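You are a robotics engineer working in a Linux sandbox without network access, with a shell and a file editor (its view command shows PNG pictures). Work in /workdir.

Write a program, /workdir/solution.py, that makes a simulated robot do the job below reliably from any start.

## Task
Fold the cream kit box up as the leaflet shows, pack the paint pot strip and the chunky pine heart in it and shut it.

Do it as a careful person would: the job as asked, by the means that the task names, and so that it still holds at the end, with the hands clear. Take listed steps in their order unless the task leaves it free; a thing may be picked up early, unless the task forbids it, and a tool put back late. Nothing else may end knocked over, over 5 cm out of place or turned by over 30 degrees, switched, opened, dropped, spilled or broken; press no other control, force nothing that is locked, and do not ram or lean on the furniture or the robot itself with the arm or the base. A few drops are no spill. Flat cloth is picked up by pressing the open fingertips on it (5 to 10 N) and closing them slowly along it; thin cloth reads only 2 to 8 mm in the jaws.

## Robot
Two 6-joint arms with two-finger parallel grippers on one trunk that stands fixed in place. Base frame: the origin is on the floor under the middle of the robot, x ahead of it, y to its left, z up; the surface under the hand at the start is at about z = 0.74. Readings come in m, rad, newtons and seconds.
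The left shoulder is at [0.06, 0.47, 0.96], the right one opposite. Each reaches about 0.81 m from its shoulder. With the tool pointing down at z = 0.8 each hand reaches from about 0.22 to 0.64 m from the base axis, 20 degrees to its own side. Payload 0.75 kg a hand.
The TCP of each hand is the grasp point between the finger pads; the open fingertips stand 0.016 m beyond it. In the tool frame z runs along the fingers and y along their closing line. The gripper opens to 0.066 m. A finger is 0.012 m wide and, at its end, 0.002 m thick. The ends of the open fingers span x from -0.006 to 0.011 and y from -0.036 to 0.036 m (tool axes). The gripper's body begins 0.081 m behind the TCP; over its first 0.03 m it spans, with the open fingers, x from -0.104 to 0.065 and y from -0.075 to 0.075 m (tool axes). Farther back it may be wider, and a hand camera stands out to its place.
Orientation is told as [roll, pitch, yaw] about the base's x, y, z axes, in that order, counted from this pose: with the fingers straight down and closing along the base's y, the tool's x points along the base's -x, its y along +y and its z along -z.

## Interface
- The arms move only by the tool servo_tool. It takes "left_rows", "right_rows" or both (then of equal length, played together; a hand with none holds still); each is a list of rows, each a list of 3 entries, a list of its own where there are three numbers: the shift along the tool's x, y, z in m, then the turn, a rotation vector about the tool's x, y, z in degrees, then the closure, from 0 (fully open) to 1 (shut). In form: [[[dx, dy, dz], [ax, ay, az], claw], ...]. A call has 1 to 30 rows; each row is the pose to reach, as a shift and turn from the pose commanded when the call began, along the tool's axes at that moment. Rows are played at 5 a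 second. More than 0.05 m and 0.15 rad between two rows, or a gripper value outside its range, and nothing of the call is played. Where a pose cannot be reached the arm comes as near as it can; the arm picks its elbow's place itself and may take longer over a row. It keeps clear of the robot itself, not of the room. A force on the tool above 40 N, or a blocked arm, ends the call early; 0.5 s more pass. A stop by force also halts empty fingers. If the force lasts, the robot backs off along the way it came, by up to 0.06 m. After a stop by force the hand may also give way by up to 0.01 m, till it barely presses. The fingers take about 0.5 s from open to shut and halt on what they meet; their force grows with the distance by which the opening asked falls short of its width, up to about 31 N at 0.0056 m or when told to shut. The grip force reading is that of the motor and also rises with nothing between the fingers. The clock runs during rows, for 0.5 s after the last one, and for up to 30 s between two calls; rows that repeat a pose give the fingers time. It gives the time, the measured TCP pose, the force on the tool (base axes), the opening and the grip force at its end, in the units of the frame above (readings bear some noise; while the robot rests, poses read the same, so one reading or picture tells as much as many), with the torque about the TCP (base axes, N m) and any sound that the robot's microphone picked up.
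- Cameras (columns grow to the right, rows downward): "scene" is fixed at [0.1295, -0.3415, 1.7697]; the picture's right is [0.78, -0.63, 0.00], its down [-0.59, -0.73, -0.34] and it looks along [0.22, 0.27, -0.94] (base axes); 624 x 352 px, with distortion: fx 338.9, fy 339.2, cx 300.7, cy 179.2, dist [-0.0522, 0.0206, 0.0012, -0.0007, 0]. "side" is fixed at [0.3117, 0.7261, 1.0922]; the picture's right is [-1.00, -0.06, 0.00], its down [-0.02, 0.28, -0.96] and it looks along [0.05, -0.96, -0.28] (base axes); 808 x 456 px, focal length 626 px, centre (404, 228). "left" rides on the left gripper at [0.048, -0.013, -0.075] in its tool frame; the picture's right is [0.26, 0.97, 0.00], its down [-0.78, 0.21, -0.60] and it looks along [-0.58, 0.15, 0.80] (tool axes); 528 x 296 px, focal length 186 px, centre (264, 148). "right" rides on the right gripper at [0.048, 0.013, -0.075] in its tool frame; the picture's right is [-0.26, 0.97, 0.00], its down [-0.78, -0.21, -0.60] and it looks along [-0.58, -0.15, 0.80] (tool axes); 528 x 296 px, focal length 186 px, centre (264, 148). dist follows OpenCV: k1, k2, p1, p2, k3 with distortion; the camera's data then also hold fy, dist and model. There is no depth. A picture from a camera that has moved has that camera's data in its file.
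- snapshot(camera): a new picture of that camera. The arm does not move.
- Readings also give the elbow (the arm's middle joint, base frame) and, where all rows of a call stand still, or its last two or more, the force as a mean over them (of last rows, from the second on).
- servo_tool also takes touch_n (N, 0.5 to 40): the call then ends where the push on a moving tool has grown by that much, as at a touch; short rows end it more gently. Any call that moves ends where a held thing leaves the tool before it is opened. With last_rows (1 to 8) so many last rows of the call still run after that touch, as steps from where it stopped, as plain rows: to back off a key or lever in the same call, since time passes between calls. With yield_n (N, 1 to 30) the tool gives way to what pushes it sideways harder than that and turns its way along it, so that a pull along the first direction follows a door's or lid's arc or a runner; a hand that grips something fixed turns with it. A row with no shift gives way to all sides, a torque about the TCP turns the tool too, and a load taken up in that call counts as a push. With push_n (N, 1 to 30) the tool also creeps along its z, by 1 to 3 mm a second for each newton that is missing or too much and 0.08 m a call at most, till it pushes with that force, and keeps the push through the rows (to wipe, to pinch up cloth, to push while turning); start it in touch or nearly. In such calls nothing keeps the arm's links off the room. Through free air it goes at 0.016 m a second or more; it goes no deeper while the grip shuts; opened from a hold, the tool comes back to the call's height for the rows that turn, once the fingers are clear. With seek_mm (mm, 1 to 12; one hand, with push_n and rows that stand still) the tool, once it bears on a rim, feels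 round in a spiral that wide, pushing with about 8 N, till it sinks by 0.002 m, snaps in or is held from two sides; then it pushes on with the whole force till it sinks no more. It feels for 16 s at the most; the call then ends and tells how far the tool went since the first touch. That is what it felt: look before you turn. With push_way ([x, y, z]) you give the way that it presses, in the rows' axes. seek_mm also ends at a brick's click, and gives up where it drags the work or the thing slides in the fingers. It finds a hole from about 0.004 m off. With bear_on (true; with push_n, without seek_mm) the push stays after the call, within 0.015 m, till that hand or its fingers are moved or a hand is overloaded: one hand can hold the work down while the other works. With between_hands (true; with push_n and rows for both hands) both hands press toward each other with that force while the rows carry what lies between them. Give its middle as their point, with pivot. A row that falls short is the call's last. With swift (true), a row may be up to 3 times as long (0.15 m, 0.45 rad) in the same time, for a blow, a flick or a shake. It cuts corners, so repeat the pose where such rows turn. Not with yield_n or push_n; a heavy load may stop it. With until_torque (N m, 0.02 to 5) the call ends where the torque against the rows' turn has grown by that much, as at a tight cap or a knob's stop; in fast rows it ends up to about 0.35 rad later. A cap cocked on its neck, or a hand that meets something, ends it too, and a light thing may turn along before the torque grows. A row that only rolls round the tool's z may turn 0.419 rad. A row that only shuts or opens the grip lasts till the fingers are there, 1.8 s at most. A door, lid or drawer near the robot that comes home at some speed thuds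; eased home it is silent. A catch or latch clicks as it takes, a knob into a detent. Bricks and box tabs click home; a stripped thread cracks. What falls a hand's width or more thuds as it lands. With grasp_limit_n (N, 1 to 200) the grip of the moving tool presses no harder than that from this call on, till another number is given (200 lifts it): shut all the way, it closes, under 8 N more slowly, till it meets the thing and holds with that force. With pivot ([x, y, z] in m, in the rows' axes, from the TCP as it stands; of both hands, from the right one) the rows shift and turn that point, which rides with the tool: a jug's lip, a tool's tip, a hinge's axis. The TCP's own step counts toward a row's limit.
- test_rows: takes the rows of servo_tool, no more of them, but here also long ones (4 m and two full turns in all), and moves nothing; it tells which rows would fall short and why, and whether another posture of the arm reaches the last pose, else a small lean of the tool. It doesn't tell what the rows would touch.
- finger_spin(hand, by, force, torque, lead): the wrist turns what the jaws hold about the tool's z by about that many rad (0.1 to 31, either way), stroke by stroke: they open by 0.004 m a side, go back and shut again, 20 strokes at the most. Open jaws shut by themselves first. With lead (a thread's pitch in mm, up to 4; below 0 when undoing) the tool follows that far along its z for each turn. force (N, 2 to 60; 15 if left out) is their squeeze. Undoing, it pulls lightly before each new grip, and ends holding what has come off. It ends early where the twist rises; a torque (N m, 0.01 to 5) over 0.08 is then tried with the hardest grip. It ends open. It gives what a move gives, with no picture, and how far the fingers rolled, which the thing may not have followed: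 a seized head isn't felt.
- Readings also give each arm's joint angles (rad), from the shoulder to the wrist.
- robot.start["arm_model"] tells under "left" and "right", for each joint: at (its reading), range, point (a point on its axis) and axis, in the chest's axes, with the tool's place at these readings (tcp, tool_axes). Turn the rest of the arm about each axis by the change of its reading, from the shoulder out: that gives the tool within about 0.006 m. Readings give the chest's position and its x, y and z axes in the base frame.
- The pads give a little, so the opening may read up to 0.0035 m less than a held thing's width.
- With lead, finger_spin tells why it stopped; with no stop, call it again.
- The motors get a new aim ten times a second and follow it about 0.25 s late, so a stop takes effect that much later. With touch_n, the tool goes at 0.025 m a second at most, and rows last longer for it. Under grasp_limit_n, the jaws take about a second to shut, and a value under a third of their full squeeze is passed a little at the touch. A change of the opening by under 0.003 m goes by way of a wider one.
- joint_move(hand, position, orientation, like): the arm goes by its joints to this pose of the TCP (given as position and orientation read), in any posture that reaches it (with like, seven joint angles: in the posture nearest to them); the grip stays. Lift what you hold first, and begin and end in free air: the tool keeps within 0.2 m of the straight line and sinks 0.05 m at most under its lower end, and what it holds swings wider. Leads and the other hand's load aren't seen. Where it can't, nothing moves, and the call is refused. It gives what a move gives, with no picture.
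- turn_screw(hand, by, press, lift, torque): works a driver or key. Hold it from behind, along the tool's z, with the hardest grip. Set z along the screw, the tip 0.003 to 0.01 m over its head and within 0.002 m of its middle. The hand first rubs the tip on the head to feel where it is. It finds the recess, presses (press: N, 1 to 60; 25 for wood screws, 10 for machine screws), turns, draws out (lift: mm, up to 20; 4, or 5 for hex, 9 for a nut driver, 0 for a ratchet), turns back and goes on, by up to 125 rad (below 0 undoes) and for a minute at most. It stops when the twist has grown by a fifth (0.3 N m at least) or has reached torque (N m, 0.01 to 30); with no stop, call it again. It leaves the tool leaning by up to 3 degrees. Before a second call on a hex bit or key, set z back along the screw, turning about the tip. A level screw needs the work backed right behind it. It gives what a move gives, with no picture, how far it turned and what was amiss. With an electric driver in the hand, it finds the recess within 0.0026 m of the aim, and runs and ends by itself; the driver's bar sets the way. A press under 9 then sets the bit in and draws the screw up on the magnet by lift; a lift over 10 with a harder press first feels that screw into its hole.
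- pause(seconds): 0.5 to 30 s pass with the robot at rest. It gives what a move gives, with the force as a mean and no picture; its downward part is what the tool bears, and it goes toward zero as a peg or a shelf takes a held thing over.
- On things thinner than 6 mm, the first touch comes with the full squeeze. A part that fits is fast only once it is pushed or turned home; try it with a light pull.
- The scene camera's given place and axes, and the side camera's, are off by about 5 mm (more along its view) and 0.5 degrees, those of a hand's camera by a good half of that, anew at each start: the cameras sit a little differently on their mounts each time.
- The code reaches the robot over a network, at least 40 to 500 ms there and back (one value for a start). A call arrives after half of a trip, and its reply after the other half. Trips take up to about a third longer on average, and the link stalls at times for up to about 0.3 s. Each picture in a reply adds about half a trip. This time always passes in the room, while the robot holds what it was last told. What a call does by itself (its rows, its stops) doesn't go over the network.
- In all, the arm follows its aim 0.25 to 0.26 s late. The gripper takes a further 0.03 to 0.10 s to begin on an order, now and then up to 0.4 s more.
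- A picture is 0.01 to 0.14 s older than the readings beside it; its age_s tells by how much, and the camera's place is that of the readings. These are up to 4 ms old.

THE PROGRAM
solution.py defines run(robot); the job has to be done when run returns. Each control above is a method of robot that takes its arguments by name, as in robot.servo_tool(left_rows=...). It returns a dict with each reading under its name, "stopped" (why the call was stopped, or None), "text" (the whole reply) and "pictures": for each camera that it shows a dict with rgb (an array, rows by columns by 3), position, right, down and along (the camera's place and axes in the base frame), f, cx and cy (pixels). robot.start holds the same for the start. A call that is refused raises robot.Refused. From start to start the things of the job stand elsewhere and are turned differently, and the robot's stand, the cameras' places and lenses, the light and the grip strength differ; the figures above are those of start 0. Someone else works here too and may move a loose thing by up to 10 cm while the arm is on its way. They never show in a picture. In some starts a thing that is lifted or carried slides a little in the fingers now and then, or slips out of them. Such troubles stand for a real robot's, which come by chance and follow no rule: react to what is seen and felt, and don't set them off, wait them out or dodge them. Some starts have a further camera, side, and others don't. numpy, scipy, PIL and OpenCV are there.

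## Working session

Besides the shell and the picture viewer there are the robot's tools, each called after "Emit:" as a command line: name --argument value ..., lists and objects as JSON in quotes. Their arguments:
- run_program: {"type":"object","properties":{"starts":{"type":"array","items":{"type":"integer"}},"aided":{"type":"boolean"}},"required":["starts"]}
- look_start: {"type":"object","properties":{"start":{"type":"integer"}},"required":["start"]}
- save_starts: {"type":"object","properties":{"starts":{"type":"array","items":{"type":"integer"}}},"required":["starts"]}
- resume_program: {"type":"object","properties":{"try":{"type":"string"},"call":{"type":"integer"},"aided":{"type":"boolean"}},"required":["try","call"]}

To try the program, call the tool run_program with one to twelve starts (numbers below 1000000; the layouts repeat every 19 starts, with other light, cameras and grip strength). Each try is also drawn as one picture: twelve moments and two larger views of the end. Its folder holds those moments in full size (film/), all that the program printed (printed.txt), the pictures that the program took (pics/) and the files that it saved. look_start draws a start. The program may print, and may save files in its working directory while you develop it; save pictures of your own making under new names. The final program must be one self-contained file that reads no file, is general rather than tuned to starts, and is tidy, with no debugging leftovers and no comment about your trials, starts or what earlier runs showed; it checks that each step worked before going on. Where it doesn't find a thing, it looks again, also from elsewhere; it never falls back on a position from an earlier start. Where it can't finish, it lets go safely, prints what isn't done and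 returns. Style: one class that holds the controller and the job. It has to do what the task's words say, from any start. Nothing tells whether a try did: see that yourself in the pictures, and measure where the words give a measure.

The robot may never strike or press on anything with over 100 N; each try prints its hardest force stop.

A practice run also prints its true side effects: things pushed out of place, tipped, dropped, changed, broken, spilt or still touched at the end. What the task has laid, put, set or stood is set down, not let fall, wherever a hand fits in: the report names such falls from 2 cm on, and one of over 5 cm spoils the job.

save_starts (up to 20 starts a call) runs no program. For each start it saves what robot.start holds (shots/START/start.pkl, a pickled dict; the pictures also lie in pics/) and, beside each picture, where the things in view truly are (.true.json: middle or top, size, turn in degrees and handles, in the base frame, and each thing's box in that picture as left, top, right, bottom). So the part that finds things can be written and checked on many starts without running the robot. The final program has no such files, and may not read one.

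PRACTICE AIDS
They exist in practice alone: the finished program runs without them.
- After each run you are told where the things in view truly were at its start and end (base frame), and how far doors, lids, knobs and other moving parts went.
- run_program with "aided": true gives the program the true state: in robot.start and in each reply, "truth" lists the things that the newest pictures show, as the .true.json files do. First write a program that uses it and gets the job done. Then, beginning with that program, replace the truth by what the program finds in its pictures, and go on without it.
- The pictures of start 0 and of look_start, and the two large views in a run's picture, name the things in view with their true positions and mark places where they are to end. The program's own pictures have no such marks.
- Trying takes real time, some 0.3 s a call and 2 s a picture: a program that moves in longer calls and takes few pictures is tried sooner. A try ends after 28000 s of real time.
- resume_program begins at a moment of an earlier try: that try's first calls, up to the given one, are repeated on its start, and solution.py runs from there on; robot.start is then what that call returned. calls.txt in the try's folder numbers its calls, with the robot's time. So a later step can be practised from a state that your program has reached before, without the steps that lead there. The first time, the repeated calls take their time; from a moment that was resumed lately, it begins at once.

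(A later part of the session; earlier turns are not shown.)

Emit:
run_program --starts '[400,401,402,403,404,405,406,407,408,409,410,411]'

```text
start 400: the program ran to its end; ended at 1307 s after 705 calls; force stops 0; side effects: none; picture: runs/119_start400/film.png
truly, at the start (base frame, m): cream kit box middle [0.461, -0.173, 0.741], turned 147.0 degrees; paint pot strip middle [0.435, 0.224, 0.752], turned -66.0 degrees; cream kit box inside top [0.46, -0.175, 0.742], turned 147.0 degrees; chunky pine heart middle [0.452, 0.081, 0.75], turned -28.0 degrees; cream kit box right back ear middle [0.318, -0.207, 0.741], turned to 0.0 degrees (shut 90.0, open 0.0); cream kit box back wall middle [0.403, -0.263, 0.741], turned to -0.0 degrees (shut 90.0, open 0.0); cream kit box right side middle [0.375, -0.118, 0.741], turned to -0.0 degrees (shut 90.0, open 0.0); cream kit box right lid wing middle [0.268, -0.302, 0.741], turned to 0.0 degrees (shut 90.0, open 0.0); cream kit box lid middle [0.348, -0.35, 0.741], turned to 0.0 degrees (shut 90.0, open 0.0); cream kit box left back ear middle [0.49, -0.318, 0.741], turned to 0.0 degrees (shut 90.0, open 0.0); cream kit box right front ear middle [0.433, -0.028, 0.741], turned to -0.0 degrees (shut 90.0, open 0.0); cream kit box left side middle [0.547, -0.229, 0.741], turned to -0.0 degrees (shut 90.0, open 0.0); cream kit box front wall middle [0.519, -0.083, 0.741], turned to -0.0 degrees (shut 90.0, open 0.0); cream kit box left lid wing middle [0.424, -0.403, 0.741], turned to 0.0 degrees (shut 90.0, open 0.0); cream kit box wall top middle [0.535, -0.059, 0.741], turned to -0.0 degrees (shut 90.0, open 0.0); cream kit box lid flap middle [0.295, -0.432, 0.741], turned to 0.0 degrees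 (shut 90.0, open 0.0)
truly, at the end (base frame, m): cream kit box middle [0.348, -0.024, 0.741], turned 178.0 degrees; paint pot strip middle [0.343, -0.052, 0.754], turned 178.0 degrees; cream kit box inside top [0.347, -0.025, 0.742], turned 178.0 degrees; chunky pine heart middle [0.339, 0.003, 0.752], turned -135.0 degrees; cream kit box back wall middle [0.345, -0.105, 0.768], turned to 87.7 degrees (shut 90.0, open 0.0); cream kit box right back ear middle [0.298, -0.1, 0.768], turned to 89.5 degrees (shut 90.0, open 0.0); cream kit box left back ear middle [0.393, -0.103, 0.768], turned to 89.5 degrees (shut 90.0, open 0.0); cream kit box wall top middle [0.35, 0.054, 0.794], turned to 93.2 degrees (shut 90.0, open 0.0); cream kit box right front ear middle [0.303, 0.055, 0.768], turned to 89.6 degrees (shut 90.0, open 0.0); cream kit box front wall middle [0.35, 0.057, 0.768], turned to 89.5 degrees (shut 90.0, open 0.0); cream kit box inner wall middle [0.35, 0.051, 0.768], turned to 86.1 degrees (shut 90.0, open 0.0); cream kit box lid flap middle [0.35, 0.047, 0.769], turned to 86.4 degrees (shut 90.0, open 0.0); cream kit box left front ear middle [0.397, 0.053, 0.768], turned to 89.6 degrees (shut 90.0, open 0.0); cream kit box lid middle [0.347, -0.03, 0.792], turned to 93.4 degrees (shut 90.0, open 0.0); cream kit box right lid wing middle [0.275, -0.025, 0.772], turned to 89.9 degrees (shut 90.0, open 0.0); blue sock middle [0.649, 0.39, 0.744], its own corners (two of the hem, then the upper outer ends) [[0.508, 0.427, 0.745], [0.641, 0.324, 0.745], [0.801, 0.397, 0.746], [0.774, 0.447, 0.747]], the middle of its top edge [0.621, 0.395, 0.741], 100% lying open
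truly, parts that move: cream kit box right back ear turns from 90 (shut) to 0 (open) degrees: 0 at the start, -35.1 to 162.7 on the way, 89.5 at the end; cream kit box back wall turns from 90 (shut) to 0 (open) degrees: -0 at the start, -5.1 to 87.7 on the way, 87.7 at the end; cream kit box right side turns from 90 (shut) to 0 (open) degrees: -0 at the start, -0 to 149.9 on the way, 89.6 at the end; cream kit box right lid wing turns from 90 (shut) to 0 (open) degrees: 0 at the start, -0.3 to 155.9 on the way, 89.9 at the end; cream kit box lid turns from 90 (shut) to 0 (open) degrees: 0 at the start, -0.7 to 103.4 on the way, 93.4 at the end; cream kit box left back ear turns from 90 (shut) to 0 (open) degrees: 0 at the start, -37 to 163.8 on the way, 89.5 at the end; cream kit box right front ear turns from 90 (shut) to 0 (open) degrees: -0 at the start, -35.2 to 162.6 on the way, 89.6 at the end; cream kit box left side turns from 90 (shut) to 0 (open) degrees: -0 at the start, -0 to 150.6 on the way, 89.7 at the end

start 401: the program ran to its end; ended at 1206 s after 651 calls; force stops 0; side effects: none; picture: runs/119_start401/film.png
truly, at the start (base frame, m): cream kit box middle [0.345, -0.096, 0.741], turned 169.0 degrees; paint pot strip middle [0.331, 0.303, 0.752], turned -65.0 degrees; cream kit box inside top [0.345, -0.098, 0.742], turned 169.0 degrees; chunky pine heart middle [0.503, 0.197, 0.75], turned -62.0 degrees; cream kit box inner wall middle [0.377, 0.065, 0.741], turned to -0.0 degrees (shut 90.0, open 0.0); cream kit box right side middle [0.244, -0.076, 0.741], turned to -0.0 degrees (shut 90.0, open 0.0); cream kit box wall top middle [0.372, 0.037, 0.741], turned to -0.0 degrees (shut 90.0, open 0.0); cream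 kit box right front ear middle [0.265, 0.028, 0.741], turned to -0.0 degrees (shut 90.0, open 0.0); cream kit box front wall middle [0.366, 0.009, 0.741], turned to -0.0 degrees (shut 90.0, open 0.0); cream kit box right back ear middle [0.224, -0.181, 0.741], turned to 0.0 degrees (shut 90.0, open 0.0); cream kit box back wall middle [0.324, -0.201, 0.741], turned to -0.0 degrees (shut 90.0, open 0.0); cream kit box left side middle [0.446, -0.116, 0.741], turned to -0.0 degrees (shut 90.0, open 0.0); cream kit box left front ear middle [0.466, -0.011, 0.741], turned to -0.0 degrees (shut 90.0, open 0.0); cream kit box left back ear middle [0.425, -0.221, 0.741], turned to 0.0 degrees (shut 90.0, open 0.0); cream kit box right lid wing middle [0.213, -0.287, 0.741], turned to 0.0 degrees (shut 90.0, open 0.0); cream kit box lid middle [0.305, -0.302, 0.741], turned to 0.0 degrees (shut 90.0, open 0.0)
truly, at the end (base frame, m): cream kit box middle [0.345, -0.023, 0.741], turned 179.0 degrees; paint pot strip middle [0.341, -0.053, 0.754], turned 179.0 degrees; cream kit box inside top [0.345, -0.024, 0.742], turned 179.0 degrees; chunky pine heart middle [0.336, 0.008, 0.752], turned -46.0 degrees; cream kit box back wall middle [0.344, -0.104, 0.768], turned to 87.7 degrees (shut 90.0, open 0.0); cream kit box right back ear middle [0.297, -0.1, 0.767], turned to 89.5 degrees (shut 90.0, open 0.0); cream kit box left back ear middle [0.392, -0.101, 0.768], turned to 89.5 degrees (shut 90.0, open 0.0); blue sock middle [0.599, 0.445, 0.744], its own corners (two of the hem, then the upper outer ends) [[0.458, 0.482, 0.745], [0.591, 0.379, 0.745], [0.751, 0.452, 0.746], [0.724, 0.502, 0.747]], the middle of its top edge [0.571, 0.45, 0.741], 100% lying open; tea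 towel middle [0.607, -0.5, 0.761], its own corners [[0.72, -0.411, 0.754], [0.717, -0.497, 0.75], [0.511, -0.593, 0.741], [0.638, -0.459, 0.786]], 21% lying open; cream kit box wall top middle [0.346, 0.056, 0.794], turned to 92.8 degrees (shut 90.0, open 0.0); cream kit box right front ear middle [0.299, 0.056, 0.767], turned to 89.6 degrees (shut 90.0, open 0.0); cream kit box front wall middle [0.346, 0.058, 0.768], turned to 89.5 degrees (shut 90.0, open 0.0); cream kit box inner wall middle [0.346, 0.052, 0.768], turned to 86.4 degrees (shut 90.0, open 0.0); blue sock middle [0.599, 0.54, 0.744], its own corners (two of the hem, then the upper outer ends) [[0.458, 0.577, 0.745], [0.591, 0.474, 0.745], [0.751, 0.547, 0.746], [0.724, 0.597, 0.747]], the middle of its top edge [0.571, 0.545, 0.741], 100% lying open; cream kit box lid flap middle [0.346, 0.048, 0.767], turned to 85.9 degrees (shut 90.0, open 0.0); cream kit box left front ear middle [0.393, 0.055, 0.768], turned to 89.6 degrees (shut 90.0, open 0.0)
truly, parts that move: cream kit box inner wall turns from 90 (shut) to 0 (open) degrees: -0 at the start, -0.1 to 144.3 on the way, 86.4 at the end; cream kit box right side turns from 90 (shut) to 0 (open) degrees: -0 at the start, -0 to 151.5 on the way, 90.1 at the end; cream kit box wall top turns from 90 (shut) to 0 (open) degrees: -0 at the start, -0.5 to 95.4 on the way, 92.8 at the end; cream kit box right front ear turns from 90 (shut) to 0 (open) degrees: -0 at the start, -42 to 162.3 on the way, 89.6 at the end; cream kit box front wall turns from 90 (shut) to 0 (open) degrees: -0 at the start, -0.2 to 90.6 on the way, 89.5 at the end; cream kit box right back ear turns from 90 (shut) to 0 (open) degrees: 0 at the start, -42 to 161.8 on the way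, 89.5 at the end; cream kit box back wall turns from 90 (shut) to 0 (open) degrees: -0 at the start, -6.1 to 87.7 on the way, 87.7 at the end; cream kit box left side turns from 90 (shut) to 0 (open) degrees: -0 at the start, -0 to 152 on the way, 89.6 at the end

start 402: the program ran to its end; ended at 1205 s after 702 calls; force stops 0; side effects: none; picture: runs/119_start402/film.png
truly, at the start (base frame, m): cream kit box middle [0.311, -0.225, 0.741], turned 156.0 degrees; paint pot strip middle [0.315, 0.099, 0.752], turned -149.0 degrees; cream kit box inside top [0.31, -0.227, 0.742], turned 156.0 degrees; chunky pine heart middle [0.576, -0.069, 0.75], turned -84.0 degrees; cream kit box inner wall middle [0.377, -0.075, 0.741], turned to -0.0 degrees (shut 90.0, open 0.0); cream kit box wall top middle [0.366, -0.101, 0.741], turned to -0.0 degrees (shut 90.0, open 0.0); cream kit box right front ear middle [0.26, -0.086, 0.741], turned to -0.0 degrees (shut 90.0, open 0.0); cream kit box left side middle [0.404, -0.267, 0.741], turned to -0.0 degrees (shut 90.0, open 0.0); cream kit box front wall middle [0.354, -0.127, 0.741], turned to -0.0 degrees (shut 90.0, open 0.0); cream kit box left back ear middle [0.361, -0.364, 0.741], turned to 0.0 degrees (shut 90.0, open 0.0); cream kit box back wall middle [0.267, -0.323, 0.741], turned to -0.0 degrees (shut 90.0, open 0.0); cream kit box left front ear middle [0.448, -0.169, 0.741], turned to -0.0 degrees (shut 90.0, open 0.0); cream kit box right side middle [0.217, -0.184, 0.741], turned to -0.0 degrees (shut 90.0, open 0.0); cream kit box right back ear middle [0.174, -0.281, 0.741], turned to 0.0 degrees (shut 90.0, open 0.0); cream kit box left lid wing middle [0.309, -0.458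, 0.741], turned to 0.0 degrees (shut 90.0, open 0.0); cream kit box lid middle [0.226, -0.417, 0.741], turned to 0.0 degrees (shut 90.0, open 0.0)
truly, at the end (base frame, m): cream kit box middle [0.353, -0.019, 0.741], turned 177.0 degrees; paint pot strip middle [0.348, -0.048, 0.754], turned 177.0 degrees; cream kit box inside top [0.353, -0.021, 0.742], turned 177.0 degrees; chunky pine heart middle [0.344, 0.009, 0.752], turned -49.0 degrees; cream kit box back wall middle [0.349, -0.101, 0.768], turned to 87.7 degrees (shut 90.0, open 0.0); kit box leaflet middle [0.643, -0.439, 0.873], turned -72.0 degrees; cream kit box left back ear middle [0.397, -0.099, 0.768], turned to 89.5 degrees (shut 90.0, open 0.0); blue sock middle [0.549, 0.24, 0.744], its own corners (two of the hem, then the upper outer ends) [[0.408, 0.277, 0.745], [0.541, 0.174, 0.745], [0.701, 0.247, 0.746], [0.674, 0.297, 0.747]], the middle of its top edge [0.521, 0.245, 0.741], 100% lying open; cream kit box wall top middle [0.357, 0.059, 0.794], turned to 93.2 degrees (shut 90.0, open 0.0); cream kit box front wall middle [0.357, 0.062, 0.768], turned to 89.5 degrees (shut 90.0, open 0.0); cream kit box inner wall middle [0.356, 0.055, 0.768], turned to 86.0 degrees (shut 90.0, open 0.0); cream kit box lid flap middle [0.356, 0.052, 0.771], turned to 87.2 degrees (shut 90.0, open 0.0); cream kit box left front ear middle [0.404, 0.056, 0.768], turned to 89.6 degrees (shut 90.0, open 0.0); cream kit box lid middle [0.352, -0.025, 0.793], turned to 92.6 degrees (shut 90.0, open 0.0); cream kit box right lid wing middle [0.28, -0.019, 0.773], turned to 88.0 degrees (shut 90.0, open 0.0); blue sock middle [0.549, 0.146, 0.744], its own corners (two of the hem, then the upper outer ends) [[0.408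, 0.184, 0.745], [0.541, 0.08, 0.746], [0.701, 0.152, 0.745], [0.674, 0.202, 0.747]], the middle of its top edge [0.521, 0.15, 0.741], 100% lying open
truly, parts that move: cream kit box inner wall turns from 90 (shut) to 0 (open) degrees: -0 at the start, -0.1 to 144.6 on the way, 86 at the end; cream kit box wall top turns from 90 (shut) to 0 (open) degrees: -0 at the start, -0.6 to 95.7 on the way, 93.2 at the end; cream kit box right front ear turns from 90 (shut) to 0 (open) degrees: -0 at the start, -27.7 to 161.7 on the way, 89.6 at the end; cream kit box left side turns from 90 (shut) to 0 (open) degrees: -0 at the start, -0 to 148.3 on the way, 89.6 at the end; cream kit box front wall turns from 90 (shut) to 0 (open) degrees: -0 at the start, -0.6 to 90.5 on the way, 89.5 at the end; cream kit box left back ear turns from 90 (shut) to 0 (open) degrees: 0 at the start, -27.7 to 164.2 on the way, 89.5 at the end; cream kit box back wall turns from 90 (shut) to 0 (open) degrees: -0 at the start, -2.1 to 88.1 on the way, 87.7 at the end; cream kit box left front ear turns from 90 (shut) to 0 (open) degrees: -0 at the start, -27.7 to 160.3 on the way, 89.6 at the end

start 403: the program ran to its end; ended at 1305 s after 676 calls; force stops 0; side effects: none; picture: runs/119_start403/film.png
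truly, at the start (base frame, m): cream kit box middle [0.368, -0.189, 0.741], turned 159.0 degrees; paint pot strip middle [0.448, 0.078, 0.752], turned -110.0 degrees; cream kit box inside top [0.367, -0.19, 0.742], turned 159.0 degrees; chunky pine heart middle [0.371, 0.137, 0.75], turned -1.0 degrees; cream kit box left back ear middle [0.426, -0.325, 0.741], turned to 0.0 degrees (shut 90.0, open 0.0); cream kit box back wall middle [0.33, -0.289, 0.741], turned to -0.0 degrees (shut 90.0, open 0.0); cream kit box left lid wing middle [0.378, -0.421, 0.741], turned to 0.0 degrees (shut 90.0, open 0.0); cream kit box left side middle [0.464, -0.226, 0.741], turned to -0.0 degrees (shut 90.0, open 0.0); cream kit box lid middle [0.293, -0.385, 0.741], turned to 0.0 degrees (shut 90.0, open 0.0); cream kit box right back ear middle [0.234, -0.252, 0.741], turned to 0.0 degrees (shut 90.0, open 0.0); cream kit box right lid wing middle [0.205, -0.355, 0.741], turned to 0.0 degrees (shut 90.0, open 0.0); cream kit box left front ear middle [0.502, -0.126, 0.741], turned to -0.0 degrees (shut 90.0, open 0.0); cream kit box lid flap middle [0.258, -0.476, 0.741], turned to 0.0 degrees (shut 90.0, open 0.0); cream kit box right side middle [0.272, -0.152, 0.741], turned to -0.0 degrees (shut 90.0, open 0.0); cream kit box front wall middle [0.406, -0.089, 0.741], turned to -0.0 degrees (shut 90.0, open 0.0); cream kit box right front ear middle [0.31, -0.053, 0.741], turned to -0.0 degrees (shut 90.0, open 0.0)
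truly, at the end (base frame, m): cream kit box middle [0.34, -0.019, 0.741], turned -179.0 degrees; paint pot strip middle [0.336, -0.046, 0.754], turned -179.0 degrees; cream kit box inside top [0.34, -0.02, 0.742], turned -179.0 degrees; chunky pine heart middle [0.332, 0.006, 0.752], turned -134.0 degrees; cream kit box back wall middle [0.341, -0.1, 0.768], turned to 87.8 degrees (shut 90.0, open 0.0); cream kit box right back ear middle [0.294, -0.097, 0.767], turned to 89.5 degrees (shut 90.0, open 0.0); cream kit box left back ear middle [0.388, -0.096, 0.768], turned to 89.5 degrees (shut 90.0, open 0.0); cream kit box wall top middle [0.339, 0.059, 0.794], turned to 92.6 degrees (shut 90.0, open 0.0); blue sock middle [0.599, 0.34, 0.744], its own corners (two of the hem, then the upper outer ends) [[0.458, 0.377, 0.745], [0.591, 0.274, 0.745], [0.751, 0.347, 0.746], [0.724, 0.397, 0.747]], the middle of its top edge [0.571, 0.345, 0.741], 100% lying open; cream kit box front wall middle [0.339, 0.062, 0.768], turned to 89.5 degrees (shut 90.0, open 0.0); cream kit box right front ear middle [0.292, 0.058, 0.767], turned to 89.6 degrees (shut 90.0, open 0.0); cream kit box inner wall middle [0.339, 0.056, 0.768], turned to 86.6 degrees (shut 90.0, open 0.0); cream kit box lid flap middle [0.339, 0.052, 0.767], turned to 85.8 degrees (shut 90.0, open 0.0); cream kit box left front ear middle [0.386, 0.06, 0.768], turned to 89.6 degrees (shut 90.0, open 0.0); cream kit box lid middle [0.34, -0.025, 0.791], turned to 94.1 degrees (shut 90.0, open 0.0); blue sock middle [0.599, 0.245, 0.744], its own corners (two of the hem, then the upper outer ends) [[0.458, 0.282, 0.745], [0.591, 0.179, 0.745], [0.751, 0.252, 0.746], [0.724, 0.302, 0.747]], the middle of its top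 edge [0.571, 0.25, 0.741], 100% lying open
truly, parts that move: cream kit box left back ear turns from 90 (shut) to 0 (open) degrees: 0 at the start, -39.4 to 162.2 on the way, 89.5 at the end; cream kit box back wall turns from 90 (shut) to 0 (open) degrees: -0 at the start, -5.9 to 87.9 on the way, 87.8 at the end; cream kit box left lid wing turns from 90 (shut) to 0 (open) degrees: 0 at the start, -0.5 to 155.4 on the way, 88.7 at the end; cream kit box left side turns from 90 (shut) to 0 (open) degrees: -0 at the start, -0 to 151.1 on the way, 89.6 at the end; cream kit box lid turns from 90 (shut) to 0 (open) degrees: 0 at the start, -0.6 to 104.4 on the way, 94.1 at the end; cream kit box right back ear turns from 90 (shut) to 0 (open) degrees: 0 at the start, -53.6 to 161.3 on the way, 89.5 at the end; cream kit box right lid wing turns from 90 (shut) to 0 (open) degrees: 0 at the start, 0 to 154.3 on the way, 89.6 at the end; cream kit box left front ear turns from 90 (shut) to 0 (open) degrees: -0 at the start, -39.5 to 159.5 on the way, 89.6 at the end

start 404: the program ran to its end; ended at 1238 s after 685 calls; force stops 0; side effects: none; picture: runs/119_start404/film.png
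truly, at the start (base frame, m): cream kit box middle [0.429, -0.069, 0.741], turned 171.0 degrees; paint pot strip middle [0.433, 0.204, 0.752], turned -4.0 degrees; cream kit box inside top [0.428, -0.07, 0.742], turned 171.0 degrees; chunky pine heart middle [0.299, 0.145, 0.75], turned -172.0 degrees; cream kit box inner wall middle [0.454, 0.094, 0.741], turned to -0.0 degrees (shut 90.0, open 0.0); cream kit box right front ear middle [0.344, 0.053, 0.741], turned to -0.0 degrees (shut 90.0, open 0.0); cream kit box wall top middle [0.45, 0.066, 0.741], turned to -0.0 degrees (shut 90.0, open 0.0); cream kit box right back ear middle [0.311, -0.158, 0.741], turned to 0.0 degrees (shut 90.0, open 0.0); cream kit box front wall middle [0.445, 0.037, 0.741], turned to -0.0 degrees (shut 90.0, open 0.0); cream kit box right side middle [0.327, -0.053, 0.741], turned to -0.0 degrees (shut 90.0, open 0.0); cream kit box back wall middle [0.412, -0.175, 0.741], turned to -0.0 degrees (shut 90.0, open 0.0); cream kit box right lid wing middle [0.304, -0.265, 0.741], turned to 0.0 degrees (shut 90.0, open 0.0); cream kit box lid middle [0.396, -0.276, 0.741], turned to 0.0 degrees (shut 90.0, open 0.0); cream kit box left front ear middle [0.546, 0.021, 0.741], turned to -0.0 degrees (shut 90.0, open 0.0); cream kit box left back ear middle [0.513, -0.19, 0.741], turned to 0.0 degrees (shut 90.0, open 0.0); cream kit box left side middle [0.53, -0.085, 0.741], turned to -0.0 degrees (shut 90.0, open 0.0)
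truly, at the end (base frame, m): cream kit box middle [0.35, -0.022, 0.741], turned 177.0 degrees; paint pot strip middle [0.344, -0.05, 0.754], turned -3.0 degrees; cream kit box inside top [0.35, -0.023, 0.742], turned 177.0 degrees; chunky pine heart middle [0.356, 0.002, 0.752], turned 131.0 degrees; cream kit box back wall middle [0.346, -0.103, 0.768], turned to 87.8 degrees (shut 90.0, open 0.0); cream kit box right back ear middle [0.298, -0.097, 0.767], turned to 89.5 degrees (shut 90.0, open 0.0); cream kit box left back ear middle [0.393, -0.102, 0.768], turned to 89.5 degrees (shut 90.0, open 0.0); cream kit box wall top middle [0.354, 0.056, 0.794], turned to 92.8 degrees (shut 90.0, open 0.0); cream kit box right front ear middle [0.307, 0.058, 0.767], turned to 89.6 degrees (shut 90.0, open 0.0); cream kit box front wall middle [0.354, 0.059, 0.768], turned to 89.5 degrees (shut 90.0, open 0.0); cream kit box inner wall middle [0.354, 0.053, 0.768], turned to 86.4 degrees (shut 90.0, open 0.0); cream kit box lid flap middle [0.354, 0.049, 0.767], turned to 85.7 degrees (shut 90.0, open 0.0); cream kit box left front ear middle [0.401, 0.053, 0.768], turned to 89.6 degrees (shut 90.0, open 0.0); cream kit box lid middle [0.35, -0.028, 0.791], turned to 94.1 degrees (shut 90.0, open 0.0); blue sock middle [0.649, 0.39, 0.744], its own corners (two of the hem, then the upper outer ends) [[0.508, 0.427, 0.745], [0.641, 0.324, 0.745], [0.801, 0.397, 0.746], [0.774, 0.447, 0.747]], the middle of its top edge [0.621, 0.395, 0.741], 100% lying open; cream kit box right lid wing middle [0.277, -0.021, 0.771], turned to 88.8 degrees (shut 90.0, open 0.0)
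truly, parts that move: cream kit box inner wall turns from 90 (shut) to 0 (open) degrees: -0 at the start, -0.2 to 147.2 on the way, 86.4 at the end; cream kit box right front ear turns from 90 (shut) to 0 (open) degrees: -0 at the start, -37.4 to 163.1 on the way, 89.6 at the end; cream kit box wall top turns from 90 (shut) to 0 (open) degrees: -0 at the start, -0.6 to 95.4 on the way, 92.8 at the end; cream kit box right back ear turns from 90 (shut) to 0 (open) degrees: 0 at the start, -37.3 to 162.8 on the way, 89.5 at the end; cream kit box front wall turns from 90 (shut) to 0 (open) degrees: -0 at the start, -1.5 to 90.5 on the way, 89.5 at the end; cream kit box right side turns from 90 (shut) to 0 (open) degrees: -0 at the start, -0 to 150.4 on the way, 89.8 at the end; cream kit box back wall turns from 90 (shut) to 0 (open) degrees: -0 at the start, -4.4 to 87.8 on the way, 87.8 at the end; cream kit box right lid wing turns from 90 (shut) to 0 (open) degrees: 0 at the start, -0.8 to 154.4 on the way, 88.8 at the end

start 405: the program ran to its end; ended at 1272 s after 673 calls; force stops 0; side effects: none; picture: runs/119_start405/film.png
truly, at the start (base frame, m): cream kit box middle [0.414, -0.296, 0.741], turned 161.0 degrees; paint pot strip middle [0.465, 0.059, 0.752], turned -176.0 degrees; cream kit box inside top [0.414, -0.298, 0.742], turned 161.0 degrees; chunky pine heart middle [0.332, 0.068, 0.75], turned 47.0 degrees; cream kit box right side middle [0.317, -0.264, 0.741], turned to -0.0 degrees (shut 90.0, open 0.0); cream kit box right front ear middle [0.351, -0.162, 0.741], turned to -0.0 degrees (shut 90.0, open 0.0); cream kit box front wall middle [0.448, -0.195, 0.741], turned to -0.0 degrees (shut 90.0, open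 0.0); cream kit box right back ear middle [0.283, -0.365, 0.741], turned to 0.0 degrees (shut 90.0, open 0.0); cream kit box wall top middle [0.457, -0.167, 0.741], turned to -0.0 degrees (shut 90.0, open 0.0); cream kit box back wall middle [0.38, -0.398, 0.741], turned to -0.0 degrees (shut 90.0, open 0.0); cream kit box inner wall middle [0.466, -0.14, 0.741], turned to -0.0 degrees (shut 90.0, open 0.0); cream kit box left side middle [0.511, -0.329, 0.741], turned to -0.0 degrees (shut 90.0, open 0.0); cream kit box left front ear middle [0.545, -0.227, 0.741], turned to -0.0 degrees (shut 90.0, open 0.0); blue sock middle [0.599, 0.195, 0.744], its own corners (two of the hem, then the upper outer ends) [[0.458, 0.233, 0.745], [0.591, 0.13, 0.745], [0.751, 0.202, 0.746], [0.724, 0.253, 0.747]], the middle of its top edge [0.571, 0.2, 0.741], 100% lying open; cream kit box left back ear middle [0.477, -0.43, 0.741], turned to 0.0 degrees (shut 90.0, open 0.0); cream kit box right lid wing middle [0.259, -0.469, 0.741], turned to 0.0 degrees (shut 90.0, open 0.0)
truly, at the end (base frame, m): cream kit box middle [0.351, -0.025, 0.741], turned 176.0 degrees; paint pot strip middle [0.345, -0.056, 0.754], turned 175.0 degrees; cream kit box inside top [0.351, -0.026, 0.742], turned 176.0 degrees; chunky pine heart middle [0.341, -0.002, 0.752], turned -135.0 degrees; cream kit box back wall middle [0.346, -0.106, 0.768], turned to 87.7 degrees (shut 90.0, open 0.0); cream kit box left back ear middle [0.393, -0.106, 0.768], turned to 89.5 degrees (shut 90.0, open 0.0); blue sock middle [0.599, 0.29, 0.744], its own corners (two of the hem, then the upper outer ends) [[0.458, 0.328, 0.745], [0.591, 0.225, 0.745], [0.751, 0.297, 0.746], [0.724, 0.348, 0.747]], the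 middle of its top edge [0.571, 0.295, 0.741], 100% lying open; cream kit box wall top middle [0.357, 0.053, 0.794], turned to 93.1 degrees (shut 90.0, open 0.0); cream kit box right front ear middle [0.31, 0.056, 0.768], turned to 89.6 degrees (shut 90.0, open 0.0); cream kit box front wall middle [0.357, 0.056, 0.768], turned to 89.5 degrees (shut 90.0, open 0.0); cream kit box inner wall middle [0.356, 0.05, 0.768], turned to 86.1 degrees (shut 90.0, open 0.0); cream kit box lid middle [0.351, -0.031, 0.792], turned to 93.6 degrees (shut 90.0, open 0.0); cream kit box lid flap middle [0.356, 0.046, 0.768], turned to 86.2 degrees (shut 90.0, open 0.0); cream kit box left front ear middle [0.404, 0.05, 0.768], turned to 89.6 degrees (shut 90.0, open 0.0); cream kit box right lid wing middle [0.279, -0.023, 0.771], turned to 89.7 degrees (shut 90.0, open 0.0); blue sock middle [0.599, 0.195, 0.744], its own corners (two of the hem, then the upper outer ends) [[0.458, 0.233, 0.745], [0.591, 0.13, 0.745], [0.751, 0.202, 0.746], [0.724, 0.253, 0.747]], the middle of its top edge [0.571, 0.2, 0.741], 100% lying open
truly, parts that move: cream kit box right side turns from 90 (shut) to 0 (open) degrees: -0 at the start, -0 to 150.4 on the way, 89.6 at the end; cream kit box right front ear turns from 90 (shut) to 0 (open) degrees: -0 at the start, -37.2 to 162.8 on the way, 89.6 at the end; cream kit box front wall turns from 90 (shut) to 0 (open) degrees: -0 at the start, -0.8 to 90.5 on the way, 89.5 at the end; cream kit box right back ear turns from 90 (shut) to 0 (open) degrees: 0 at the start, -37.1 to 162.5 on the way, 89.5 at the end; cream kit box wall top turns from 90 (shut) to 0 (open) degrees: -0 at the start, -0.7 to 95.8 on the way, 93.1 at the end; cream kit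 box back wall turns from 90 (shut) to 0 (open) degrees: -0 at the start, -6.6 to 89.5 on the way, 87.7 at the end; cream kit box inner wall turns from 90 (shut) to 0 (open) degrees: -0 at the start, -0.1 to 145.3 on the way, 86.1 at the end; cream kit box left side turns from 90 (shut) to 0 (open) degrees: -0 at the start, -0 to 147.7 on the way, 89.6 at the end

start 406: the program ran to its end; ended at 1269 s after 698 calls; force stops 0; side effects: none; picture: runs/119_start406/film.png
truly, at the start (base frame, m): cream kit box middle [0.417, -0.063, 0.741], turned -165.0 degrees; paint pot strip middle [0.696, 0.164, 0.752], turned -79.0 degrees; cream kit box inside top [0.417, -0.065, 0.742], turned -165.0 degrees; chunky pine heart middle [0.308, 0.175, 0.75], turned -155.0 degrees; cream kit box right side middle [0.318, -0.09, 0.741], turned to -0.0 degrees (shut 90.0, open 0.0); cream kit box right front ear middle [0.29, 0.013, 0.741], turned to -0.0 degrees (shut 90.0, open 0.0); cream kit box right back ear middle [0.346, -0.193, 0.741], turned to 0.0 degrees (shut 90.0, open 0.0); cream kit box front wall middle [0.389, 0.04, 0.741], turned to -0.0 degrees (shut 90.0, open 0.0); cream kit box back wall middle [0.445, -0.166, 0.741], turned to -0.0 degrees (shut 90.0, open 0.0); cream kit box wall top middle [0.381, 0.068, 0.741], turned to -0.0 degrees (shut 90.0, open 0.0); cream kit box right lid wing middle [0.383, -0.293, 0.741], turned to 0.0 degrees (shut 90.0, open 0.0); cream kit box inner wall middle [0.373, 0.096, 0.741], turned to -0.0 degrees (shut 90.0, open 0.0); cream kit box left side middle [0.516, -0.036, 0.741], turned to -0.0 degrees (shut 90.0, open 0.0); cream kit box lid middle [0.472, -0.265, 0.741], turned to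 0.0 degrees (shut 90.0, open 0.0); cream kit box left front ear middle [0.487, 0.067, 0.741], turned to -0.0 degrees (shut 90.0, open 0.0); cream kit box left back ear middle [0.543, -0.139, 0.741], turned to 0.0 degrees (shut 90.0, open 0.0)
truly, at the end (base frame, m): cream kit box middle [0.343, -0.015, 0.741], turned -180.0 degrees; paint pot strip middle [0.342, -0.044, 0.754], turned -180.0 degrees; cream kit box inside top [0.343, -0.016, 0.742], turned -180.0 degrees; chunky pine heart middle [0.335, 0.013, 0.752], turned -134.0 degrees; cream kit box back wall middle [0.344, -0.096, 0.768], turned to 87.8 degrees (shut 90.0, open 0.0); cream kit box right back ear middle [0.297, -0.093, 0.767], turned to 89.5 degrees (shut 90.0, open 0.0); cream kit box left back ear middle [0.392, -0.092, 0.768], turned to 89.5 degrees (shut 90.0, open 0.0); cream kit box wall top middle [0.343, 0.063, 0.794], turned to 92.5 degrees (shut 90.0, open 0.0); cream kit box front wall middle [0.343, 0.066, 0.768], turned to 89.5 degrees (shut 90.0, open 0.0); cream kit box right front ear middle [0.297, 0.063, 0.767], turned to 89.6 degrees (shut 90.0, open 0.0); cream kit box inner wall middle [0.343, 0.06, 0.768], turned to 86.7 degrees (shut 90.0, open 0.0); cream kit box lid flap middle [0.343, 0.056, 0.765], turned to 85.2 degrees (shut 90.0, open 0.0); cream kit box left front ear middle [0.39, 0.064, 0.768], turned to 89.6 degrees (shut 90.0, open 0.0); cream kit box lid middle [0.344, -0.021, 0.791], turned to 94.6 degrees (shut 90.0, open 0.0); cream kit box right lid wing middle [0.271, -0.019, 0.77], turned to 89.5 degrees (shut 90.0, open 0.0); blue sock middle [0.649, 0.39, 0.744], its own corners (two of the hem, then the upper outer ends) [[0.508, 0.427, 0.745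], [0.641, 0.324, 0.745], [0.801, 0.397, 0.746], [0.774, 0.447, 0.747]], the middle of its top edge [0.621, 0.395, 0.741], 100% lying open
truly, parts that move: cream kit box right side turns from 90 (shut) to 0 (open) degrees: -0 at the start, -0 to 155 on the way, 91.2 at the end; cream kit box right front ear turns from 90 (shut) to 0 (open) degrees: -0 at the start, -55.1 to 162.7 on the way, 89.6 at the end; cream kit box right back ear turns from 90 (shut) to 0 (open) degrees: 0 at the start, -55 to 160.4 on the way, 89.5 at the end; cream kit box front wall turns from 90 (shut) to 0 (open) degrees: -0 at the start, -0.9 to 90.6 on the way, 89.5 at the end; cream kit box back wall turns from 90 (shut) to 0 (open) degrees: -0 at the start, -4.8 to 89.1 on the way, 87.8 at the end; cream kit box wall top turns from 90 (shut) to 0 (open) degrees: -0 at the start, -0.5 to 95.2 on the way, 92.5 at the end; cream kit box right lid wing turns from 90 (shut) to 0 (open) degrees: 0 at the start, -1.1 to 154.7 on the way, 89.5 at the end; cream kit box inner wall turns from 90 (shut) to 0 (open) degrees: -0 at the start, -0.1 to 145.6 on the way, 86.7 at the end

start 407: the program ran to its end; ended at 1233 s after 649 calls; force stops 0; side effects: none; picture: runs/119_start407/film.png
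truly, at the start (base frame, m): cream kit box middle [0.416, -0.164, 0.741], turned 164.0 degrees; paint pot strip middle [0.528, 0.185, 0.752], turned 98.0 degrees; cream kit box inside top [0.416, -0.166, 0.742], turned 164.0 degrees; chunky pine heart middle [0.292, 0.105, 0.75], turned 92.0 degrees; cream kit box back wall middle [0.387, -0.267, 0.741], turned to -0.0 degrees (shut 90.0, open 0.0); cream kit box right side middle [0.317, -0.136, 0.741], turned to -0.0 degrees (shut 90.0, open 0.0); cream kit box right back ear middle [0.289, -0.239, 0.741], turned to 0.0 degrees (shut 90.0, open 0.0); cream kit box left side middle [0.515, -0.192, 0.741], turned to -0.0 degrees (shut 90.0, open 0.0); cream kit box left back ear middle [0.486, -0.294, 0.741], turned to 0.0 degrees (shut 90.0, open 0.0); cream kit box front wall middle [0.445, -0.061, 0.741], turned to -0.0 degrees (shut 90.0, open 0.0); cream kit box lid middle [0.359, -0.366, 0.741], turned to 0.0 degrees (shut 90.0, open 0.0); cream kit box right front ear middle [0.346, -0.034, 0.741], turned to -0.0 degrees (shut 90.0, open 0.0); cream kit box right lid wing middle [0.269, -0.344, 0.741], turned to 0.0 degrees (shut 90.0, open 0.0); cream kit box wall top middle [0.453, -0.033, 0.741], turned to -0.0 degrees (shut 90.0, open 0.0); cream kit box left lid wing middle [0.447, -0.394, 0.741], turned to 0.0 degrees (shut 90.0, open 0.0); cream kit box left front ear middle [0.543, -0.089, 0.741], turned to -0.0 degrees (shut 90.0, open 0.0)
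truly, at the end (base frame, m): cream kit box middle [0.347, -0.027, 0.741], turned 179.0 degrees; paint pot strip middle [0.34, -0.056, 0.754], turned -1.0 degrees; cream kit box inside top [0.347, -0.028, 0.742], turned 179.0 degrees; chunky pine heart middle [0.338, -0.004, 0.752], turned -136.0 degrees; cream kit box back wall middle [0.345, -0.108, 0.768], turned to 87.7 degrees (shut 90.0, open 0.0); cream kit box right back ear middle [0.297, -0.103, 0.768], turned to 89.5 degrees (shut 90.0, open 0.0); cream kit box left back ear middle [0.392, -0.106, 0.768], turned to 89.5 degrees (shut 90.0, open 0.0); blue sock middle [0.599, 0.44, 0.744], its own corners (two of the hem, then the upper outer ends) [[0.458, 0.477, 0.745], [0.591, 0.374, 0.745], [0.751, 0.447, 0.746], [0.724, 0.497, 0.747]], the middle of its top edge [0.571, 0.445, 0.741], 100% lying open; blue sock middle [0.599, 0.345, 0.744], its own corners (two of the hem, then the upper outer ends) [[0.458, 0.382, 0.745], [0.591, 0.279, 0.745], [0.751, 0.352, 0.746], [0.724, 0.402, 0.747]], the middle of its top edge [0.571, 0.35, 0.741], 100% lying open; cream kit box wall top middle [0.348, 0.051, 0.794], turned to 93.3 degrees (shut 90.0, open 0.0); cream kit box right front ear middle [0.301, 0.052, 0.768], turned to 89.6 degrees (shut 90.0, open 0.0); cream kit box front wall middle [0.348, 0.054, 0.768], turned to 89.5 degrees (shut 90.0, open 0.0); cream kit box inner wall middle [0.348, 0.048, 0.767], turned to 85.9 degrees (shut 90.0, open 0.0); cream kit box lid middle [0.346, -0.033, 0.793], turned to 92.9 degrees (shut 90.0, open 0.0); cream kit box lid flap middle [0.348, 0.044, 0.77], turned to 86.9 degrees (shut 90.0, open 0.0); cream kit box left front ear middle [0.396, 0.05, 0.768],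 turned to 89.6 degrees (shut 90.0, open 0.0)
truly, parts that move: cream kit box back wall turns from 90 (shut) to 0 (open) degrees: -0 at the start, -3.5 to 87.7 on the way, 87.7 at the end; cream kit box right side turns from 90 (shut) to 0 (open) degrees: -0 at the start, -0 to 151.4 on the way, 89.6 at the end; cream kit box right back ear turns from 90 (shut) to 0 (open) degrees: 0 at the start, -40.8 to 162.3 on the way, 89.5 at the end; cream kit box left side turns from 90 (shut) to 0 (open) degrees: -0 at the start, -0 to 150.6 on the way, 89.6 at the end; cream kit box left back ear turns from 90 (shut) to 0 (open) degrees: 0 at the start, -28 to 162.8 on the way, 89.5 at the end; cream kit box front wall turns from 90 (shut) to 0 (open) degrees: -0 at the start, -0.2 to 90.6 on the way, 89.5 at the end; cream kit box lid turns from 90 (shut) to 0 (open) degrees: 0 at the start, -0.7 to 105.5 on the way, 92.9 at the end; cream kit box right front ear turns from 90 (shut) to 0 (open) degrees: -0 at the start, -40.9 to 162.7 on the way, 89.6 at the end

start 408: the program ran to its end; ended at 1241 s after 626 calls; force stops 0; side effects: none; picture: runs/119_start408/film.png
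truly, at the start (base frame, m): cream kit box middle [0.316, -0.032, 0.741], turned 169.0 degrees; paint pot strip middle [0.411, 0.261, 0.752], turned -72.0 degrees; cream kit box inside top [0.316, -0.034, 0.742], turned 169.0 degrees; chunky pine heart middle [0.313, 0.252, 0.75], turned 165.0 degrees; cream kit box left side middle [0.417, -0.051, 0.741], turned to -0.0 degrees (shut 90.0, open 0.0); cream kit box back wall middle [0.296, -0.137, 0.741], turned to -0.0 degrees (shut 90.0, open 0.0); cream kit box left back ear middle [0.397, -0.156, 0.741], turned to 0.0 degrees (shut 90.0, open 0.0); cream kit box front wall middle [0.336, 0.073, 0.741], turned to -0.0 degrees (shut 90.0, open 0.0); cream kit box right side middle [0.215, -0.013, 0.741], turned to -0.0 degrees (shut 90.0, open 0.0); cream kit box left front ear middle [0.437, 0.054, 0.741], turned to -0.0 degrees (shut 90.0, open 0.0); cream kit box right back ear middle [0.196, -0.118, 0.741], turned to 0.0 degrees (shut 90.0, open 0.0); cream kit box wall top middle [0.341, 0.102, 0.741], turned to -0.0 degrees (shut 90.0, open 0.0); cream kit box lid middle [0.277, -0.238, 0.741], turned to 0.0 degrees (shut 90.0, open 0.0); blue sock middle [0.549, 0.345, 0.744], its own corners (two of the hem, then the upper outer ends) [[0.408, 0.382, 0.745], [0.541, 0.279, 0.745], [0.701, 0.352, 0.746], [0.674, 0.402, 0.747]], the middle of its top edge [0.521, 0.35, 0.741], 100% lying open; cream kit box left lid wing middle [0.368, -0.259, 0.741], turned to 0.0 degrees (shut 90.0, open 0.0); cream kit box right front ear middle [0.235, 0.092, 0.741], turned to -0.0 degrees (shut 90.0, open 0.0)
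truly, at the end (base frame, m): cream kit box middle [0.343, -0.013, 0.741], turned 178.0 degrees; paint pot strip middle [0.338, -0.041, 0.754], turned 178.0 degrees; cream kit box inside top [0.343, -0.014, 0.742], turned 178.0 degrees; chunky pine heart middle [0.348, 0.012, 0.752], turned 42.0 degrees; blue sock middle [0.549, 0.44, 0.744], its own corners (two of the hem, then the upper outer ends) [[0.408, 0.477, 0.745], [0.541, 0.374, 0.745], [0.701, 0.447, 0.746], [0.674, 0.497, 0.747]], the middle of its top edge [0.521, 0.445, 0.741], 100% lying open; blue sock middle [0.549, 0.345, 0.744], its own corners (two of the hem, then the upper outer ends) [[0.408, 0.382, 0.745], [0.541, 0.279, 0.745], [0.701, 0.352, 0.746], [0.674, 0.402, 0.747]], the middle of its top edge [0.521, 0.35, 0.741], 100% lying open; cream kit box back wall middle [0.34, -0.094, 0.768], turned to 87.7 degrees (shut 90.0, open 0.0); cream kit box right back ear middle [0.292, -0.089, 0.767], turned to 89.5 degrees (shut 90.0, open 0.0); cream kit box left back ear middle [0.388, -0.093, 0.768], turned to 89.5 degrees (shut 90.0, open 0.0); cream kit box wall top middle [0.346, 0.065, 0.794], turned to 92.9 degrees (shut 90.0, open 0.0); tea towel middle [0.557, -0.6, 0.761], its own corners [[0.67, -0.511, 0.754], [0.667, -0.597, 0.75], [0.461, -0.693, 0.741], [0.588, -0.559, 0.786]], 21% lying open; cream kit box right front ear middle [0.299, 0.067, 0.767], turned to 89.6 degrees (shut 90.0, open 0.0); cream kit box front wall middle [0.346, 0.068, 0.768], turned to 89.5 degrees (shut 90.0, open 0.0); cream kit box inner wall middle [0.346, 0.062, 0.768], turned to 86.3 degrees (shut 90.0, open 0.0); kit box leaflet middle [0.659, -0.244, 0.873], turned -84.0 degrees; cream kit box lid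 flap middle [0.346, 0.058, 0.767], turned to 85.9 degrees (shut 90.0, open 0.0)
truly, parts that move: cream kit box left side turns from 90 (shut) to 0 (open) degrees: -0 at the start, -0 to 148.4 on the way, 89.6 at the end; cream kit box back wall turns from 90 (shut) to 0 (open) degrees: -0 at the start, -6.4 to 89.8 on the way, 87.7 at the end; cream kit box left back ear turns from 90 (shut) to 0 (open) degrees: 0 at the start, -27.7 to 163.3 on the way, 89.5 at the end; cream kit box front wall turns from 90 (shut) to 0 (open) degrees: -0 at the start, -1.9 to 90.5 on the way, 89.5 at the end; cream kit box right side turns from 90 (shut) to 0 (open) degrees: -0 at the start, -0 to 151.7 on the way, 90.1 at the end; cream kit box left front ear turns from 90 (shut) to 0 (open) degrees: -0 at the start, -27.7 to 159.9 on the way, 89.6 at the end; cream kit box right back ear turns from 90 (shut) to 0 (open) degrees: 0 at the start, -42.8 to 162.7 on the way, 89.5 at the end; cream kit box wall top turns from 90 (shut) to 0 (open) degrees: -0 at the start, -0.6 to 95.6 on the way, 92.9 at the end

start 409: the program ran to its end; ended at 1151 s after 654 calls; force stops 1, the hardest at 40 N; side effects: none; picture: runs/119_start409/film.png
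truly, at the start (base frame, m): cream kit box middle [0.382, -0.011, 0.741], turned -172.0 degrees; paint pot strip middle [0.355, 0.302, 0.752], turned -99.0 degrees; cream kit box inside top [0.382, -0.012, 0.742], turned -172.0 degrees; chunky pine heart middle [0.459, 0.251, 0.75], turned 147.0 degrees; cream kit box inner wall middle [0.359, 0.152, 0.741], turned to -0.0 degrees (shut 90.0, open 0.0); cream kit box right side middle [0.28, -0.025, 0.741], turned to -0.0 degrees (shut 90.0, open 0.0); cream kit box wall top middle [0.363, 0.124, 0.741], turned to -0.0 degrees (shut 90.0, open 0.0); blue sock middle [0.549, 0.345, 0.744], its own corners (two of the hem, then the upper outer ends) [[0.408, 0.382, 0.745], [0.541, 0.279, 0.745], [0.701, 0.352, 0.746], [0.674, 0.402, 0.747]], the middle of its top edge [0.521, 0.35, 0.741], 100% lying open; cream kit box right front ear middle [0.266, 0.081, 0.741], turned to -0.0 degrees (shut 90.0, open 0.0); blue sock middle [0.549, 0.44, 0.744], its own corners (two of the hem, then the upper outer ends) [[0.408, 0.477, 0.745], [0.541, 0.374, 0.745], [0.701, 0.447, 0.746], [0.674, 0.497, 0.747]], the middle of its top edge [0.521, 0.445, 0.741], 100% lying open; cream kit box front wall middle [0.367, 0.095, 0.741], turned to -0.0 degrees (shut 90.0, open 0.0); cream kit box right back ear middle [0.295, -0.13, 0.741], turned to 0.0 degrees (shut 90.0, open 0.0); cream kit box left front ear middle [0.469, 0.109, 0.741], turned to -0.0 degrees (shut 90.0, open 0.0); cream kit box back wall middle [0.396, -0.117, 0.741], turned to -0.0 degrees (shut 90.0, open 0.0); cream kit box left side middle [0.484, 0.003, 0.741], turned to -0.0 degrees (shut 90.0, open 0.0); cream kit box left back ear middle [0.498, -0.102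, 0.741], turned to 0.0 degrees (shut 90.0, open 0.0)
truly, at the end (base frame, m): cream kit box middle [0.349, -0.023, 0.741], turned 177.0 degrees; paint pot strip middle [0.344, -0.051, 0.754], turned -2.0 degrees; cream kit box inside top [0.349, -0.025, 0.742], turned 177.0 degrees; chunky pine heart middle [0.356, 0.007, 0.752], turned 45.0 degrees; blue sock middle [0.549, 0.44, 0.744], its own corners (two of the hem, then the upper outer ends) [[0.408, 0.477, 0.745], [0.541, 0.374, 0.745], [0.701, 0.447, 0.746], [0.674, 0.497, 0.747]], the middle of its top edge [0.521, 0.445, 0.741], 100% lying open; blue sock middle [0.549, 0.345, 0.744], its own corners (two of the hem, then the upper outer ends) [[0.408, 0.382, 0.745], [0.541, 0.279, 0.745], [0.701, 0.352, 0.746], [0.674, 0.402, 0.747]], the middle of its top edge [0.521, 0.35, 0.741], 100% lying open; cream kit box back wall middle [0.345, -0.105, 0.768], turned to 87.7 degrees (shut 90.0, open 0.0); cream kit box right back ear middle [0.297, -0.099, 0.768], turned to 89.5 degrees (shut 90.0, open 0.0); cream kit box left back ear middle [0.393, -0.104, 0.768], turned to 89.5 degrees (shut 90.0, open 0.0); tea towel middle [0.557, -0.6, 0.761], its own corners [[0.67, -0.511, 0.754], [0.667, -0.597, 0.75], [0.461, -0.693, 0.741], [0.588, -0.559, 0.786]], 21% lying open; cream kit box wall top middle [0.352, 0.054, 0.794], turned to 93.0 degrees (shut 90.0, open 0.0); cream kit box right front ear middle [0.305, 0.057, 0.768], turned to 89.6 degrees (shut 90.0, open 0.0); cream kit box front wall middle [0.352, 0.057, 0.768], turned to 89.5 degrees (shut 90.0, open 0.0); cream kit box lid middle [0.348, -0.03, 0.792], turned to 93.7 degrees (shut 90.0, open 0.0); cream kit box inner wall middle [0.352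, 0.051, 0.768], turned to 86.2 degrees (shut 90.0, open 0.0); cream kit box lid flap middle [0.352, 0.047, 0.768], turned to 86.1 degrees (shut 90.0, open 0.0)
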